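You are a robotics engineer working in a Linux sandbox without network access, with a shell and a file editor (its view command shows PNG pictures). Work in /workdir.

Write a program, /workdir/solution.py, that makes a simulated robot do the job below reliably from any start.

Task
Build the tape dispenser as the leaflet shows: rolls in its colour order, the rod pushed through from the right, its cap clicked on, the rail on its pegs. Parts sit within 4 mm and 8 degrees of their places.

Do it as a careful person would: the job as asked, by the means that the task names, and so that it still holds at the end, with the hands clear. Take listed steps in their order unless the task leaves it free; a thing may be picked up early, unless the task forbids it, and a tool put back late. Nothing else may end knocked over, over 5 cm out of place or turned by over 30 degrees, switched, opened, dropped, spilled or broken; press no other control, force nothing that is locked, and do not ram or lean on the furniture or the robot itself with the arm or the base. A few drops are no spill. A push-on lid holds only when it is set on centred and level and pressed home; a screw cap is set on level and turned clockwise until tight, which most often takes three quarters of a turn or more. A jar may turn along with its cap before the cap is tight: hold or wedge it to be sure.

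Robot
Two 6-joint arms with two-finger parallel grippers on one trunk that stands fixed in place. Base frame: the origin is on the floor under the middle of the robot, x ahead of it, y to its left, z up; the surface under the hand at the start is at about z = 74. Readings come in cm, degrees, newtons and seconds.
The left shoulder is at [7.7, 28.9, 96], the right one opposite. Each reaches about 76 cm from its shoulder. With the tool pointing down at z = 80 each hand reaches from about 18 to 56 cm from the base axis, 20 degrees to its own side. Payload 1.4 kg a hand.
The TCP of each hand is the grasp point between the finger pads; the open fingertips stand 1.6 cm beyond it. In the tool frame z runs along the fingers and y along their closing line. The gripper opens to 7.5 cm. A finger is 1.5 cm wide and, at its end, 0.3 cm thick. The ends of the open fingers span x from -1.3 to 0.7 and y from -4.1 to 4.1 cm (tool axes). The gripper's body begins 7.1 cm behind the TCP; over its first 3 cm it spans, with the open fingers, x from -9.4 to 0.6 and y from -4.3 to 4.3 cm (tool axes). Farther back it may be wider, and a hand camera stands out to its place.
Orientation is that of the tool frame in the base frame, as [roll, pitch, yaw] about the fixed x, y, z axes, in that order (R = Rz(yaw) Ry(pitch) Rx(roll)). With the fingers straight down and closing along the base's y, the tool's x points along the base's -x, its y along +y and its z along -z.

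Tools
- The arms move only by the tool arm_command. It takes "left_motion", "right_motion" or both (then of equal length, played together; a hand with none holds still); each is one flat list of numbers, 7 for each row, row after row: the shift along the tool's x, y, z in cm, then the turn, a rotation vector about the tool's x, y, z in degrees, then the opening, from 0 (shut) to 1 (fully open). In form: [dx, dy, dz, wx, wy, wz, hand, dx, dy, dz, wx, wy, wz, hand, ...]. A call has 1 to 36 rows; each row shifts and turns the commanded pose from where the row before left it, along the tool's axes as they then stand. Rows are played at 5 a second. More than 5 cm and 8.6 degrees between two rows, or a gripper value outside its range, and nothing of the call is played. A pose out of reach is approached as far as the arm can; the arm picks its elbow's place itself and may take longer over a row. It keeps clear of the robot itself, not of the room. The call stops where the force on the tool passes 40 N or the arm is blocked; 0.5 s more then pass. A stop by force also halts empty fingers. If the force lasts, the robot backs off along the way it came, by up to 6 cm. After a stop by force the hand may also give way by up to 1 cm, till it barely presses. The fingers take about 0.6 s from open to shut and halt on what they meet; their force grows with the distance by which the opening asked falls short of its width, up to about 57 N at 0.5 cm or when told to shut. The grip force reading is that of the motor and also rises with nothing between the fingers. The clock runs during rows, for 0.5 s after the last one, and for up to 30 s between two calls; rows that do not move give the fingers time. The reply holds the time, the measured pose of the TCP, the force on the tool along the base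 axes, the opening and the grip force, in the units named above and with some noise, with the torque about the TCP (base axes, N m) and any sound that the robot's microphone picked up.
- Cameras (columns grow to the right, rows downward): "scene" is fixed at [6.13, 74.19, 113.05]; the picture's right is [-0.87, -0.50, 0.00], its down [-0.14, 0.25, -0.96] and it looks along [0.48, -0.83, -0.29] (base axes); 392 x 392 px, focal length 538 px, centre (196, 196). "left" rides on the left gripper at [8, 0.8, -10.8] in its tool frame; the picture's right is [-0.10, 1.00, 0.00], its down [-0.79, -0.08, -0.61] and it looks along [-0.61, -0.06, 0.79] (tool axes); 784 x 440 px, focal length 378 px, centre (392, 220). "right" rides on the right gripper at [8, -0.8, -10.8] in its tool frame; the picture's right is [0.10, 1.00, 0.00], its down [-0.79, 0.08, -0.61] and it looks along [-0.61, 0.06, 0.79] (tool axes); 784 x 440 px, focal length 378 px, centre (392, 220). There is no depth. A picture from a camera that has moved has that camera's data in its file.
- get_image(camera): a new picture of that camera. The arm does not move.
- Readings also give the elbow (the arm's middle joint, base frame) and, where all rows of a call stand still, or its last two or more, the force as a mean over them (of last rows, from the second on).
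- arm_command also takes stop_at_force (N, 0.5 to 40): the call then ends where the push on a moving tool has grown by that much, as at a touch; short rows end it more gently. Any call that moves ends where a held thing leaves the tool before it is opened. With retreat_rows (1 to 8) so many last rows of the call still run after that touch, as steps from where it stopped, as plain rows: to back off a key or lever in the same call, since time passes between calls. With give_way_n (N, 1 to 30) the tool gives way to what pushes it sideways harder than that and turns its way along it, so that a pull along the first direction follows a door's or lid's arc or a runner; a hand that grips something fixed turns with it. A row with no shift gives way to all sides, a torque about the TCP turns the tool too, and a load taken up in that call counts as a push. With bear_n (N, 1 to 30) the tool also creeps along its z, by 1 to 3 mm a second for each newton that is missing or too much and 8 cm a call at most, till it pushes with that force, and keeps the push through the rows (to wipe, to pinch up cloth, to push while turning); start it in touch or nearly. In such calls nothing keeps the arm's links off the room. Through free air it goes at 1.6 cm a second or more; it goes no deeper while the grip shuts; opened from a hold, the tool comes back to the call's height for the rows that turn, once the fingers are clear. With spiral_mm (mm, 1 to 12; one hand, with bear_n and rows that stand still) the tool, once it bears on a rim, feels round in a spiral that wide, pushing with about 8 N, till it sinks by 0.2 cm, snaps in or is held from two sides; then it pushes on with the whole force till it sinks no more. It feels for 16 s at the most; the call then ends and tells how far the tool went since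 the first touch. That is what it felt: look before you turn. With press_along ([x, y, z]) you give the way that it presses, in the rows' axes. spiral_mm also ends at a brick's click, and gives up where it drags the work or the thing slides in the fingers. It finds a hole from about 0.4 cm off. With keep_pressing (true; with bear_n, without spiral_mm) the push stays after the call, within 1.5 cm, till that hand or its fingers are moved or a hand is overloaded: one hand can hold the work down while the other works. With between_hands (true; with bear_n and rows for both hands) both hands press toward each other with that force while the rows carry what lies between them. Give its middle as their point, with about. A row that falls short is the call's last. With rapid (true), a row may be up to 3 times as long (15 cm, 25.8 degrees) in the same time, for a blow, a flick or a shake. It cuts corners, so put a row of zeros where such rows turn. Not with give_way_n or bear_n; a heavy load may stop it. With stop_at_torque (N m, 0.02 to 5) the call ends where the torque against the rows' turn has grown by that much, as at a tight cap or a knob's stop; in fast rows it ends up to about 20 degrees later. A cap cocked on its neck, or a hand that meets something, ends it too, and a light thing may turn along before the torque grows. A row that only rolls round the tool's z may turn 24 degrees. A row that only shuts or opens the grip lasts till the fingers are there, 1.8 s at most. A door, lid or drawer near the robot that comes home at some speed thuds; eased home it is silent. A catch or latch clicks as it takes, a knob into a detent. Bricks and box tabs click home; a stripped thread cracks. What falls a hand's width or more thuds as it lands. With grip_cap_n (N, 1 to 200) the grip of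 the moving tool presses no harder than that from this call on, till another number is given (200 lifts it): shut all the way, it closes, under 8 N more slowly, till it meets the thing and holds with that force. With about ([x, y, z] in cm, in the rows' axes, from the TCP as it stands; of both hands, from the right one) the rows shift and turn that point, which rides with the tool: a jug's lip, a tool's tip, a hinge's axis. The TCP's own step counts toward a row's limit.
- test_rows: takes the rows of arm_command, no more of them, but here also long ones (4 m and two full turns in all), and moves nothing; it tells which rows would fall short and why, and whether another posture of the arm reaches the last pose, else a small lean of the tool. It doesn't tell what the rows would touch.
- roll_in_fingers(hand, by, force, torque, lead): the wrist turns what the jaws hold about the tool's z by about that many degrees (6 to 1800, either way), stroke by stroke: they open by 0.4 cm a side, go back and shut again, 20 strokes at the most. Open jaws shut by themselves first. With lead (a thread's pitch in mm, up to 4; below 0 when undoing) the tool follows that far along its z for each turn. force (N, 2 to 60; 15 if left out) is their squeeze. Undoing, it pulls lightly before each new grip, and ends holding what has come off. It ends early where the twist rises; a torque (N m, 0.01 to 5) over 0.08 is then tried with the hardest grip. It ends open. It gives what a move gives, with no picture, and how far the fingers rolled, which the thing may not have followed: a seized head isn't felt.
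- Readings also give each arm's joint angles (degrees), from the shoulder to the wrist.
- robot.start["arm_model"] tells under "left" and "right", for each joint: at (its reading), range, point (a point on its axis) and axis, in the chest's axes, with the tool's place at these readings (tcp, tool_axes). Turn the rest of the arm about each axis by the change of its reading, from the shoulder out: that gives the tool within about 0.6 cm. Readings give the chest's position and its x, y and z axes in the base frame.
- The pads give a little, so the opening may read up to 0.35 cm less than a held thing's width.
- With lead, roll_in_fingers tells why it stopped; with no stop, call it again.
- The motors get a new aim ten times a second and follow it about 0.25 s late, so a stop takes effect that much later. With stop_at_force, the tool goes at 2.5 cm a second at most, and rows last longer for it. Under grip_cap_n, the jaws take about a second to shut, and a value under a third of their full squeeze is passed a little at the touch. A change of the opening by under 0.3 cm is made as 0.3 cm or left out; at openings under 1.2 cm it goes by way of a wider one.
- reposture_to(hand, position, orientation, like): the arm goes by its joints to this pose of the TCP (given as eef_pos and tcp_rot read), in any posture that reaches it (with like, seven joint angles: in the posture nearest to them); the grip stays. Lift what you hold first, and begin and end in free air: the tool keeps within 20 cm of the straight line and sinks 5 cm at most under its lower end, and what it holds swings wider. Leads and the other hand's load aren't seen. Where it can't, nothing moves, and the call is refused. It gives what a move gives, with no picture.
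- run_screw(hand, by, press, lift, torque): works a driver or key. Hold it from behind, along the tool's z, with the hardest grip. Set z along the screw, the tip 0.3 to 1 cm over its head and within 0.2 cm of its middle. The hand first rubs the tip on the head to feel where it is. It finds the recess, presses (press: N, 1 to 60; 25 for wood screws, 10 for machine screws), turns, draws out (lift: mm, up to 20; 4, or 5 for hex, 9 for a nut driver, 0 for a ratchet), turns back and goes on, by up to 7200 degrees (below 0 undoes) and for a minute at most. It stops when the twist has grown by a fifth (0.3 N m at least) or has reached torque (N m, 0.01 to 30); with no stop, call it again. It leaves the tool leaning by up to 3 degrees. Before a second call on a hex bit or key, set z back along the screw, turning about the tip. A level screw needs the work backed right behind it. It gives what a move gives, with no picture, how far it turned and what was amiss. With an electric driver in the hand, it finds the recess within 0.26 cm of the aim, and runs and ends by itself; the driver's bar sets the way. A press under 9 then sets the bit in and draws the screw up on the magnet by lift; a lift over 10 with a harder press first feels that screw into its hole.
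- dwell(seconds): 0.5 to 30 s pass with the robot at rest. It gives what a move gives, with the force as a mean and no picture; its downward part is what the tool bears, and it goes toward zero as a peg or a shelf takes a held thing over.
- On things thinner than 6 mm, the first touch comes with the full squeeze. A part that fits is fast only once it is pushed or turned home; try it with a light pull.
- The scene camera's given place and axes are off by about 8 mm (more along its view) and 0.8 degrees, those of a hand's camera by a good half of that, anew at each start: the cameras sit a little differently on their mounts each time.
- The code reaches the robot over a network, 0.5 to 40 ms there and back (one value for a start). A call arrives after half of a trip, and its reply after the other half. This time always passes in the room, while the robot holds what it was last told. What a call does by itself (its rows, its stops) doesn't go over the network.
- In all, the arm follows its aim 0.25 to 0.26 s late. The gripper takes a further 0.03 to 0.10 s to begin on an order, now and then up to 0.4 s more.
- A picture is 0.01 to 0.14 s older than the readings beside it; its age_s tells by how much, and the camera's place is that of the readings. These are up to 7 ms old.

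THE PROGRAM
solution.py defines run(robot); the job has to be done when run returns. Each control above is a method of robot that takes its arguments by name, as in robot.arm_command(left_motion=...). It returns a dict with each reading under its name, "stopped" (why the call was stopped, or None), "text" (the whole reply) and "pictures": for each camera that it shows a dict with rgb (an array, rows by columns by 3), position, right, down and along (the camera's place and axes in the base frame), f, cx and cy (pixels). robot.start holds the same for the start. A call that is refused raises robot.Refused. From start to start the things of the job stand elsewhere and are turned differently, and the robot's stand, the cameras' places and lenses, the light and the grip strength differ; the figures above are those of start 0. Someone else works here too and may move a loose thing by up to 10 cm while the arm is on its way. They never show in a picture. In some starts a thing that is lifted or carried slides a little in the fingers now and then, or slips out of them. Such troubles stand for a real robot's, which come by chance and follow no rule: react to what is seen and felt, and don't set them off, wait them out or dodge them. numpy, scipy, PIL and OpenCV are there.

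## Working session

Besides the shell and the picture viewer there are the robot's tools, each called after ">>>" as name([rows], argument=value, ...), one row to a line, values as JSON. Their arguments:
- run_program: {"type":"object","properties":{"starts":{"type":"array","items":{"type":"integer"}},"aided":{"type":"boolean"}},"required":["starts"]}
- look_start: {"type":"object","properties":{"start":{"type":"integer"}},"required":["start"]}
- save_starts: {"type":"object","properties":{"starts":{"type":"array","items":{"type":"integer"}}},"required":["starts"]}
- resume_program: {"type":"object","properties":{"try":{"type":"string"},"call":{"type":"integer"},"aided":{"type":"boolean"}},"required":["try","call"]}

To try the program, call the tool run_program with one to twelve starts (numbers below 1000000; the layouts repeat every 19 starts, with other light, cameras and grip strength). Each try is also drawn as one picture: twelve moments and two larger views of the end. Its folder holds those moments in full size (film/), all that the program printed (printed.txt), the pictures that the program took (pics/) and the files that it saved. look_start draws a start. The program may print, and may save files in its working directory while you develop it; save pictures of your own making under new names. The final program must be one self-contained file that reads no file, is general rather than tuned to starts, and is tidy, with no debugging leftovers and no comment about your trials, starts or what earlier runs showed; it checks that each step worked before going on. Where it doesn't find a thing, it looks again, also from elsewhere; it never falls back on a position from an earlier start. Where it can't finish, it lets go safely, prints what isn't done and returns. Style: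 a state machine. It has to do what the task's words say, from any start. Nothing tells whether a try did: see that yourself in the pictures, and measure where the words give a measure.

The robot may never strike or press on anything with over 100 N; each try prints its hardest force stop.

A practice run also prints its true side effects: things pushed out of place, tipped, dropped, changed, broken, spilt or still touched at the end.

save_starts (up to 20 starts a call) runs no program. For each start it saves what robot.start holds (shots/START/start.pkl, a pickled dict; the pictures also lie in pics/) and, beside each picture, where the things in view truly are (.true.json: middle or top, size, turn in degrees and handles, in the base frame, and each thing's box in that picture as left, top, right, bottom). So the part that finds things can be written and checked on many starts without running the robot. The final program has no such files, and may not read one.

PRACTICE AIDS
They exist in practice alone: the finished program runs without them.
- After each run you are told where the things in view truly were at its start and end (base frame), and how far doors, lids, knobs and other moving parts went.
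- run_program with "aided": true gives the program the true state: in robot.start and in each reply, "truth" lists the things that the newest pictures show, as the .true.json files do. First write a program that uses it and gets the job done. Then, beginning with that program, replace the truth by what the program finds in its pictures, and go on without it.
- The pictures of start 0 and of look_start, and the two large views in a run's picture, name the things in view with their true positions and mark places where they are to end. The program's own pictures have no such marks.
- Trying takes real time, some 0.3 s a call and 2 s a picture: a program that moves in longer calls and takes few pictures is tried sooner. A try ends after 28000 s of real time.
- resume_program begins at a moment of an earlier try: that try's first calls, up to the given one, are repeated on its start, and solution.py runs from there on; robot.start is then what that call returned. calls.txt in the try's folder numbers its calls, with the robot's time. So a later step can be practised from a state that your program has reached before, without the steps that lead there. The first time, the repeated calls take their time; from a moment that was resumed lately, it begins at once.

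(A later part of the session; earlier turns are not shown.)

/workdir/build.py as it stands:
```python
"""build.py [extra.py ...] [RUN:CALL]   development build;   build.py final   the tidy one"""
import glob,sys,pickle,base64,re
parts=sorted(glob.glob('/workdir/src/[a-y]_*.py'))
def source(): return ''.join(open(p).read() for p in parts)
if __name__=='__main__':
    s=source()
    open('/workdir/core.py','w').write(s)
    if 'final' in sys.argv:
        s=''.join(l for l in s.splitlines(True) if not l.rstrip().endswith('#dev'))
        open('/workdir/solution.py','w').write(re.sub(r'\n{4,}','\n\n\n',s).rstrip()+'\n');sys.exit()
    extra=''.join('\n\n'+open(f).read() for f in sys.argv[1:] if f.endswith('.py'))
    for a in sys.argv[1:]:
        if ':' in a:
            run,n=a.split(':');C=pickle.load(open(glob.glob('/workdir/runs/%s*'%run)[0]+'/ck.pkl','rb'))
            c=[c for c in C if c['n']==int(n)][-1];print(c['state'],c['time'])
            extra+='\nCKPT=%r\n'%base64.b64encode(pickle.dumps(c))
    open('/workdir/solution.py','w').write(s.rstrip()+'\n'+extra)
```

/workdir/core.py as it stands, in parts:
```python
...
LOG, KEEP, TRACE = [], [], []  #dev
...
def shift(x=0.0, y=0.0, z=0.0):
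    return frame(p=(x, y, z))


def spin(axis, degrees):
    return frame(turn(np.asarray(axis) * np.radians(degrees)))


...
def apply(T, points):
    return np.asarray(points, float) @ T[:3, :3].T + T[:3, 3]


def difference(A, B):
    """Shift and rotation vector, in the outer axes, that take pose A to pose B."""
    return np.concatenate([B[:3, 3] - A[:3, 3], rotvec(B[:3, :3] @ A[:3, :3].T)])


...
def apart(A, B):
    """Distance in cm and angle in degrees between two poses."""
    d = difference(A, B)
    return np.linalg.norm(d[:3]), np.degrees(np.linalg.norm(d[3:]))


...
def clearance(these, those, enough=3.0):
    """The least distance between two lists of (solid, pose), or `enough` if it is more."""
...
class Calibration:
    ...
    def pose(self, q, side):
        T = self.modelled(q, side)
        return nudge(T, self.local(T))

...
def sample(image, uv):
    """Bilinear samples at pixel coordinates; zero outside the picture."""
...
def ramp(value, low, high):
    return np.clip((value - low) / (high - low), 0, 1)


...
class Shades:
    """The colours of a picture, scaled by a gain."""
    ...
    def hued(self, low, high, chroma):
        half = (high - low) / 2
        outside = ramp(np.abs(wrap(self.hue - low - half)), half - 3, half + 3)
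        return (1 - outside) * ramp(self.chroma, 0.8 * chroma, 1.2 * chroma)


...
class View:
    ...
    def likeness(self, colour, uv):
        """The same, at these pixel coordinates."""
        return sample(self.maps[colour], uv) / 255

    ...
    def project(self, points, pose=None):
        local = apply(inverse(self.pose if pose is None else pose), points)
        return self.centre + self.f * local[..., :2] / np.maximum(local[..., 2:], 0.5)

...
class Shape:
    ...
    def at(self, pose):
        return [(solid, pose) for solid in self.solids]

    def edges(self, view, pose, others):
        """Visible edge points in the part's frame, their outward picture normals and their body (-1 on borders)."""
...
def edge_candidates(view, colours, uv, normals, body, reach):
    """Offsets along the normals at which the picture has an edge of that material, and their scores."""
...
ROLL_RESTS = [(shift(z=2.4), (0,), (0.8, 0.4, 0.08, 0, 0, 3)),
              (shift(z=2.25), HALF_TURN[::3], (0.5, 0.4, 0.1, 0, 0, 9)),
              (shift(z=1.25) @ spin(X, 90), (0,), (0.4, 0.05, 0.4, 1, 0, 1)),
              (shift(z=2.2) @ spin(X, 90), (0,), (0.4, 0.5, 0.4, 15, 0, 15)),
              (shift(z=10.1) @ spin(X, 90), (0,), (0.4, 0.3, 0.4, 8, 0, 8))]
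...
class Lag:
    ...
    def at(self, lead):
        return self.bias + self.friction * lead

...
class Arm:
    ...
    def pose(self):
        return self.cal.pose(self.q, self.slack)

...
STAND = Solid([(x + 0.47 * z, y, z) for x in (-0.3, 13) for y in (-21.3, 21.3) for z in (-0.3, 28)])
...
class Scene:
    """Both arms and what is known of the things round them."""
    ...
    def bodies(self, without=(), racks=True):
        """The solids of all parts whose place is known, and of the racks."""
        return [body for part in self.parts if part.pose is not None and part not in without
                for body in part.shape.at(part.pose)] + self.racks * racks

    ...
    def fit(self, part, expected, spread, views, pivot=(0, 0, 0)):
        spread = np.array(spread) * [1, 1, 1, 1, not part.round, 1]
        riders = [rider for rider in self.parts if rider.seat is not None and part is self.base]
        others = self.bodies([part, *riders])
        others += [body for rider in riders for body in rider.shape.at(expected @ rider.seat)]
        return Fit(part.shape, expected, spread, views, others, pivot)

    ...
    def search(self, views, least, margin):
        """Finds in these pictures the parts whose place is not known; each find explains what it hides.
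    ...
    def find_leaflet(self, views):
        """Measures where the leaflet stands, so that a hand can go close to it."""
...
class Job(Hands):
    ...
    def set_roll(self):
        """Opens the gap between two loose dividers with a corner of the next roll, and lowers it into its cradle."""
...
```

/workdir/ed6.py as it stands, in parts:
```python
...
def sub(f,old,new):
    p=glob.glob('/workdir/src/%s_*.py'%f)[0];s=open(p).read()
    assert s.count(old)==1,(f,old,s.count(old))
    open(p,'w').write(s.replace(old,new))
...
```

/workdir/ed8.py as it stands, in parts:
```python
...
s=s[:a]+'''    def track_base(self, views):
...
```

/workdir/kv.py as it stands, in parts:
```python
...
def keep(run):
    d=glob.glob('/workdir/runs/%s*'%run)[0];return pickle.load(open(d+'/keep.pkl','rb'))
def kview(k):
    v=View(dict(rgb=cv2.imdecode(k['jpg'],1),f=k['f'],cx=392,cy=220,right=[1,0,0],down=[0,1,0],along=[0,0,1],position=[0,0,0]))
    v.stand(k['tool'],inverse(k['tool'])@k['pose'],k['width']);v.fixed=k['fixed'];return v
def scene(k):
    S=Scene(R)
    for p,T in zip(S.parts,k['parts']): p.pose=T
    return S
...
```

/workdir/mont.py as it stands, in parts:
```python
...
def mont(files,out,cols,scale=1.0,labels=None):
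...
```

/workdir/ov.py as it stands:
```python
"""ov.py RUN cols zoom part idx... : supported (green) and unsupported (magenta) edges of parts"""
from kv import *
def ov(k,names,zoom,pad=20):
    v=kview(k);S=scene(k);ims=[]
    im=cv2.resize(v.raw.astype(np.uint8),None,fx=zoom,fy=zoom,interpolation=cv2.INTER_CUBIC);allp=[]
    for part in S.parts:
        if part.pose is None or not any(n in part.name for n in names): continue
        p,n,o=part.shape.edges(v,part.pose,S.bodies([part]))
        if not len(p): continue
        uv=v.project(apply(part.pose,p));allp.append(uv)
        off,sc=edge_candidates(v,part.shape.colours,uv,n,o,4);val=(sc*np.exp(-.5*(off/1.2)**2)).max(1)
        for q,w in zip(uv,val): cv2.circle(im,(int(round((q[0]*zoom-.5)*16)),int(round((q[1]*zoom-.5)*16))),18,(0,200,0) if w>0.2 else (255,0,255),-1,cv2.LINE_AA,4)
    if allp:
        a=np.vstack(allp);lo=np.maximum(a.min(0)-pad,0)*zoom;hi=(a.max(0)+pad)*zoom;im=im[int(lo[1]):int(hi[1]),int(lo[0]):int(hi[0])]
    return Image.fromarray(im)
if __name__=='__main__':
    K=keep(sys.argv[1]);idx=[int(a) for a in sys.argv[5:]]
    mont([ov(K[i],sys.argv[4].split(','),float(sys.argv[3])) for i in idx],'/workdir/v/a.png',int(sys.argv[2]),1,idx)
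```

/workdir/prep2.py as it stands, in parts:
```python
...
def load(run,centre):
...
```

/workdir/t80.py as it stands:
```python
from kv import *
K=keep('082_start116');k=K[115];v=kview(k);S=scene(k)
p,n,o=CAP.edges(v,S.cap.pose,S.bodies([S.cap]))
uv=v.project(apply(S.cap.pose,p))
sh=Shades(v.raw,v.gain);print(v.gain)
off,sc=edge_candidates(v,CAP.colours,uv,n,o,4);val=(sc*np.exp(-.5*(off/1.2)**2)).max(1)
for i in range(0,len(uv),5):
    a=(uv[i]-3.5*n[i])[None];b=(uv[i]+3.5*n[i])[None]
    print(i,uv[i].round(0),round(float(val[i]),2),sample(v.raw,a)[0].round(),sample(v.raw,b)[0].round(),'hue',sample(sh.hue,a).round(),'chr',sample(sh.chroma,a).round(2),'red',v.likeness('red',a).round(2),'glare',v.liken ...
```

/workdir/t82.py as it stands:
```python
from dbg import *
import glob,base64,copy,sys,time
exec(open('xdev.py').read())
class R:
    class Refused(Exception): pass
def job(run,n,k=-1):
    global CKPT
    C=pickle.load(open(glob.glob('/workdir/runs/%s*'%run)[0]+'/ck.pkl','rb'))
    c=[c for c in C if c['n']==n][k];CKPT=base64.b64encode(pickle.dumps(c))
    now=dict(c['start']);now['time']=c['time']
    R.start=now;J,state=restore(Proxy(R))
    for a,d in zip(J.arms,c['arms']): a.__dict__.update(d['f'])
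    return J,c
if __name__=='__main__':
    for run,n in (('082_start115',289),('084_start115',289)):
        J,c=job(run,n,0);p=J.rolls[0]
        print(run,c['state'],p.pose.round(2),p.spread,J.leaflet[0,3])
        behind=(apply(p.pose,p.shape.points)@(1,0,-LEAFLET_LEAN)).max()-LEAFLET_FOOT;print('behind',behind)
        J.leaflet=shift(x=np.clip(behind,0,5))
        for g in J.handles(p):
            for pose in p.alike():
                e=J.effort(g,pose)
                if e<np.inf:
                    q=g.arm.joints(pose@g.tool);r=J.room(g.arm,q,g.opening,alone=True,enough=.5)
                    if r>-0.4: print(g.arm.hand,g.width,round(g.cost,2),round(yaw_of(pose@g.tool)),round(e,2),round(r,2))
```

```bash
cd /workdir && cat > t87.py <<'E'
from kv import *
from ov import ov
K=keep('085_start115');ims=[]
for i,sp in ((18,ROLL_RESTS[2][2]),(30,ROLL_RESTS[1][2]),(11,ROLL_RESTS[2][2]),(12,ROLL_RESTS[2][2])):
    k=K[i];v=kview(k);S=scene(k);part=S.rolls[0];P=k['parts'][1] if k['parts'][1] is not None else K[18]['parts'][1]
    f=S.fit(part,P,sp,[v]);print(i,v.fixed,difference(P,f.pose).round(2),f.support,f.count)
    k2=dict(k);k2['parts']=list(k['parts']);k2['parts'][1]=f.pose;ims.append(ov(k2,['pink'],4 if i>15 else 7))
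    if i in(18,30):
        p,n,o=part.shape.edges(v,f.pose,S.bodies([part]));uv=v.project(apply(f.pose,p));sh=Shades(v.raw,v.gain)
        off,sc=edge_candidates(v,part.shape.colours,uv,n,o,4);val=(sc*np.exp(-.5*(off/1.2)**2)).max(1)
        for j in np.where(val<.2)[0][::8]:
            a=(uv[j]-3.5*n[j])[None];b=(uv[j]+3.5*n[j])[None]
            print(j,o[j],round(float(val[j]),2),sample(v.raw,a)[0].round(),sample(v.raw,b)[0].round(),'hue',sample(sh.hue,a).round(),'chr',sample(sh.chroma,a).round(2),v.likeness('pink',a).round(2))
mont(ims,'/workdir/v/a.png',2,1,range(4))
E
python3 t87.py
```

```text
18 True [-0.03  0.05 -0.01  0.01 -0.02 -0.  ] 0.4657534246575342 146
2 -1 0.17 [255. 222. 249.] [255. 255. 252.] hue [86.] chr [0.23] [1.]
21 -1 0.11 [255. 222. 246.] [254. 253. 249.] hue [84.] chr [0.22] [1.]
29 -1 0.18 [255. 224. 248.] [248. 246. 239.] hue [84.] chr [0.22] [1.]
44 -1 0.09 [205. 183. 179.] [126. 113.  94.] hue [37.] chr [0.16] [0.]
56 0 0.11 [255. 228. 252.] [252. 240. 226.] hue [89.] chr [0.19] [0.78]
64 0 0.13 [255. 242. 250.] [201. 189. 176.] hue [72.] chr [0.1] [0.08]
114 0 0.11 [81. 40. 45.] [83. 64. 48.] hue [54.] chr [0.88] [0.16]
122 0 0.14 [102.  46.  45.] [166. 128.  90.] hue [43.] chr [0.96] [0.]
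130 0 0.13 [173.  89.  96.] [222. 184. 152.] hue [51.] chr [0.87] [0.]
138 0 0.1 [210. 124. 126.] [255. 221. 180.] hue [46.] chr [0.65] [0.]
30 True [-0.5  -0.01  0.01  0.    0.    0.01] 0.5106382978723404 94
28 0 0.0 [110. 109. 141.] [112. 120. 154.] hue [131.] chr [0.34] [0.]
36 0 0.0 [109. 120. 154.] [108. 120. 154.] hue [158.] chr [0.37] [0.]
44 0 0.0 [104. 112. 146.] [108. 119. 155.] hue [153.] chr [0.37] [0.]
52 0 0.02 [ 91.  99. 130.] [ 88.  96. 127.] hue [153.] chr [0.39] [0.]
60 0 0.02 [185. 176. 190.] [ 78.  78. 106.] hue [116.] chr [0.14] [0.]
78 0 0.02 [220. 131. 166.] [150. 112. 147.] hue [70.] chr [0.73] [1.]
11 True [ 0.  0.  0. -0.  0. -0.] 0.8082191780821918 146
12 True [ 0.03 -0.03 -0.    0.    0.01 -0.  ] 0.7123287671232876 146
```

View /workdir/v/a.png

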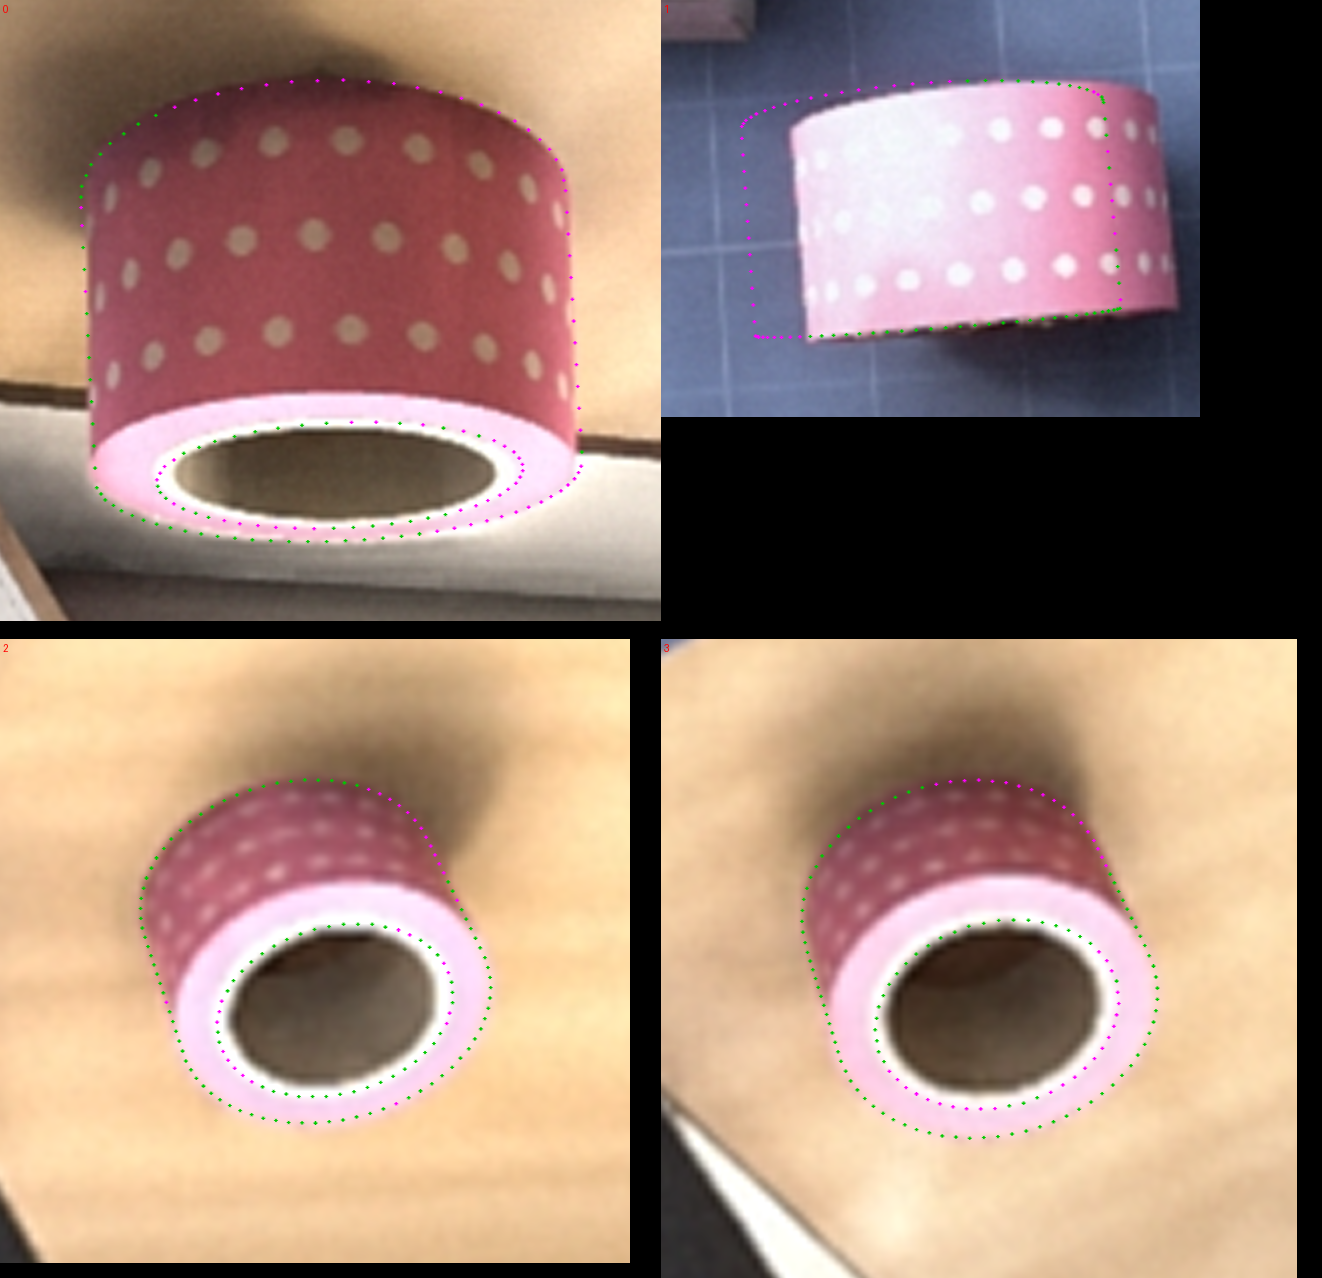

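```bash
cd /workdir && python3 - <<'E'
from ed6 import sub
sub('c','''    "red": lambda s: np.maximum(s.hued(26, 56, 0.42), s.hued(26, 68, 0.7) * (1 - ramp(s.light, -1.0, -0.7))),
    "pink": lambda s: s.hued(56, 93, 0.17),
''','''    "red": lambda s: np.maximum(s.hued(26, 56, 0.42), 0.45 * s.hued(50, 70, 0.55)),    # in shade, red is like pink
    "pink": lambda s: np.maximum(s.hued(56, 93, 0.17), 0.45 * s.hued(40, 62, 0.55)),   # over wood, pink is like red
''')
E
python3 build.py xdev.py; python3 t87.py | grep "^[0-9]* True"; python3 t80.py | awk '{print $0}' | cut -c1-26 | tr '\n' ' '; cat > t88.py <<'E'
from kv import *
import time,sys
for d in sorted(sum([glob.glob('runs/%s_*'%r) for r in sys.argv[1:]],[])):
    if not glob.glob(d+'/keep.pkl'): continue
    K=pickle.load(open(d+'/keep.pkl','rb'));n=[i for i,k in enumerate(K) if k['parts'][0] is not None][0]
    views=[kview(x) for x in K[:n] if x['fixed']];S=Scene(R);del LOG[:];S.search(views,0.6,0)
    ref=K[n]['parts'];err=[min(apart(p.pose,T)[0] for q,T in zip(S.parts,ref) if q.name==p.name) if p.pose is not None else 9 for p in S.parts]
    sup={l.split('[')[0].split()[1]:l.split()[-2] for l in LOG if l.startswith('found')}
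    print(d[-3:],'%.2f'%max(err),sup.get('cap'),sup.get('pink'),sup.get('rod'),S.leaflet[0] is STAND,end=' | ',flush=True)
E
python3 t88.py 077 078 082
```

```text
18 True [-0.03  0.03 -0.02  0.01 -0.03  0.  ] 0.6506849315068494 146
30 True [-0.5  -0.01  0.01  0.    0.    0.01] 0.5106382978723404 94
11 True [-0.01  0.01  0.   -0.    0.   -0.  ] 0.8835616438356164 146
12 True [ 0.02 -0.02 -0.    0.01  0.01 -0.  ] 0.8287671232876712 146
[0.92 0.93 0.95] 0 [426. 101.] 0.65 [126.   5 [425. 109.] 0.91 [200.   10 [425. 116.] 0.89 [254.  15 [425. 123.] 0.89 [255.  20 [425. 129.] 0.88 [255.  25 [423. 139.] 0.86 [255.  30 [417. 148.] 0.83 [253.  35 [408. 153.] 0.88 [254.  40 [397. 155.] 0.93 [254.  45 [386. 153.] 0.82 [243.  50 [377. 147.] 0.12 [188.  55 [373. 139.] 0.49 [155.  60 [371. 133.] 0.49 [159.  65 [370. 126.] 0.49 [151.  70 [368. 119.] 0.72 [124.  75 [366. 112.] 0.6 [86. 34 80 [366. 101.] 0.36 [71. 2 85 [370.  92.] 0.41 [68. 2 90 [378.  84.] 0.15 [62. 2 95 [390.  79.] 0.2 [55. 21 100 [402.  79.] 0.29 [58.  105 [413.  82.] 0.4 [70. 3 110 [421.  90.] 0.52 [75.  115 [425.  99.] 0.77 [109. 238 0.00 0.96 0.78 0.94 True | 263 0.00 0.97 0.78 0.97 False | 274 0.00 0.89 0.85 0.96 False | 281 0.00 0.91 0.82 0.96 False | 285 0.00 0.96 0.78 0.98 False | 309 0.00 0.95 0.79 0.99 True | 314 0.00 0.97 0.84 0.93 True | 333 0.00 0.97 0.85 0.97 True | 334 0.00 0.80 0.73 0.88 False | t90 0.00 0.95 0.79 0.96 True | 100 0.00 0.91 0.80 0.93 True | 101 0.00 1.00 0.81 0.95 False | 102 0.00 0.96 0.85 0.96 False | 103 0.00 0.94 0.86 0.96 False | 104 0.00 0.98 0.85 0.95 False | 105 0.00 0.97 0.86 0.97 True | 106 0.00 0.98 0.84 0.96 False | 107 0.00 0.92 0.88 0.93 False | 108 0.00 0.96 0.80 0.94 False | 109 0.00 0.97 0.79 0.91 True | 110 0.00 0.95 0.80 0.96 False | 111 0.00 0.98 0.74 0.95 False |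 112 0.00 0.94 0.78 0.92 False | 113 0.00 0.98 0.82 0.96 False | 114 0.00 0.96 0.79 0.96 False | 115 0.00 0.93 0.85 0.93 True | 116 0.00 0.95 0.76 0.94 True | 117 0.00 0.92 0.88 0.97 False | 118 0.00 0.94 0.79 0.96 True | 
Still running in the background as job /tmp/bash_jobs.1000/8b5583a2501a (pid 8704).
```

```bash
cd /workdir && sleep 100; cat /tmp/bash_jobs.1000/8b5583a2501a/stdout | tail -c 200; echo; python3 - <<'E'
from ed6 import sub
sub('h','''for x in (-0.3, 13) for y in (-21.3, 21.3) for z in (-0.3, 28)])''','''for x in (-0.5, 13) for y in (-21.5, 21.5) for z in (-0.3, 28)])''')
E
python3 build.py xdev.py; grep -a -n "found yellow roll \[20" -B3 -A4 runs/062_start59/log.txt | cut -c1-150; grep -a "^==" runs/062_start59/log.txt | sed -n '8,22p' | tr '\n' ';'
```

```text
7 False | 118 0.00 0.94 0.79 0.96 True | 119 0.00 0.92 0.81 0.97 True | 120 0.00 0.99 0.79 0.96 False | 121 0.00 0.98 0.85 0.94 False | 122 0.00 0.91 0.86 0.95 False | 123 0.00 0.93 0.82 0.94 False | 
28-relocate rod [ 0. -0. -0.  0. -0.  0.] 0.95 1305
29-relocate cap [ 0.   -0.    0.    0.    0.   -0.11] 0.99 636
30-relocate rail [-0.   -0.    0.    0.    0.    0.02] 0.92 1346
31:found yellow roll [20.09 -8.43  1.42] -5.10 0.84 0.75
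32-== set_roll call 297 t 671.90
33-convey yellow roll left 0.95 0.33 2.50 [  7.28 -24.88   2.2 ] -0.00 10.61
34-look 18 left False [-0.03 -0.02 -0.19] 689.20
35-relocate yellow roll [-0.42 -0.05 -0.12  0.    0.    0.05] 0.94 89
== push_rod call 460 t 904.30;== push_rod call 478 t 918.00;== push_rod call 507 t 942.70;== push_rod call 535 t 966.70;== home_rod call 565 t 992.80;== set_cap call 612 t 1029.50;== click_cap call 666 t 1118.20;== inspect call 686 t 1134.20;== set_rail call 740 t 1194.80;== inspect call 786 t 1261.30;== end call 792 t 1276.20;
```

```bash
cd /workdir && cat > t89.py <<'E'
from t82 import *
from kv import keep,kview
J,c=job('062_start59',297,0);p=J.rolls[1]
K=keep('062_start59');J.find_leaflet([kview(k) for k in K[:18] if k['fixed']]);print(LOG[-1],clearance(p.shape.at(p.pose),[J.leaflet],5))
class Done(Exception): pass
def carry(part,grasp,poses,goal,force): print(LOG[-1]);raise Done
J.carry=carry
P0=p.pose.copy()
for dx in (0,0.5,1.0):
  for yaw in (0,25,60,90):
    p.pose=shift(x=dx)@P0@spin(Z,yaw)
    t=time.time();print(dx,yaw,round(clearance(p.shape.at(p.pose),[J.leaflet],5),2),end=' ')
    try: J.set_roll()
    except Done: pass
    except Exception as e: print(repr(e)[:80],LOG[-1])
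E
timeout 550 python3 t89.py
```

```text
Traceback (most recent call last):
  File "/workdir/t89.py", line 4, in <module>
    K=keep('062_start59');J.find_leaflet([kview(k) for k in K[:18] if k['fixed']]);print(LOG[-1],clearance(p.shape.at(p.pose),[J.leaflet],5))
  File "/workdir/kv.py", line 5, in keep
    d=glob.glob('/workdir/runs/%s*'%run)[0];return pickle.load(open(d+'/keep.pkl','rb'))
                                                               ~~~~^^^^^^^^^^^^^^^^^^^^
FileNotFoundError: [Errno 2] No such file or directory: '/workdir/runs/062_start59/keep.pkl'
```

```bash
cd /workdir && sed -i "s/^K=keep('062_start59');J.find_leaflet(.*fixed'\]\]);print(LOG\[-1\],/J.leaflet=STAND,flat(22.19,-4.01,-0.7,-0.41);print(/; s/for dx in (0,0.5,1.0)/for dx in (0,-1.0)/" t89.py && timeout 550 python3 t89.py
```

```text
-0.11558968485530707
0 0 -0.12 convey yellow roll left 0.95 0.33 2.50 [  7.28 -24.88   2.2 ] -0.00 10.61
0 25 -0.31 convey yellow roll left 0.91 0.33 2.50 [4.76 5.09 2.2 ] 15.00 10.61
0 60 -0.23 AttributeError("type object 'R' has no attribute 'arm_command'") chose yellow roll right 0.90 0.90
0 90 0.09 AttributeError("type object 'R' has no attribute 'arm_command'") chose yellow roll right 1.05 0.90
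-1.0 0 0.79 convey yellow roll left 0.94 0.33 2.50 [  7.28 -24.88   2.2 ] -0.00 10.61
-1.0 25 0.6 convey yellow roll left 0.97 0.33 2.50 [6.76 5.12 2.2 ] 15.00 10.61
-1.0 60 0.68 AttributeError("type object 'R' has no attribute 'arm_command'") chose yellow roll right 0.90 0.90
-1.0 90 1.08 AttributeError("type object 'R' has no attribute 'arm_command'") chose yellow roll right 0.92 0.90
```

```bash
cd /workdir; df -h . | tail -1; cp -r src src_bak8; python3 build.py xdev.py; cat fin.py | head -30
```

```text
/dev/vda        252G  8.5G   73G  11% /
import glob,re,sys
for d in sorted(sum([glob.glob('runs/%s*'%r) for r in sys.argv[1:]],[])):
    L=[l for l in open(d+'/log.txt').read().split('\n') if l.startswith('final')]
    last={}
    k=max([i for i,l in enumerate(L) if 'pink' in l],default=None)
    if k is None: continue
    out=[]
    for l in L[k:]:
        n=[float(x) for x in re.findall(r'-?\d+\.?\d*',l)]
        out.append('%s %.2f'%(l.split()[1][:3],n[1])+('/%.1f'%n[3] if 'div' in l else ''))
    print(d[5:],' '.join(out).replace('0.','.').replace('div ',''))
```

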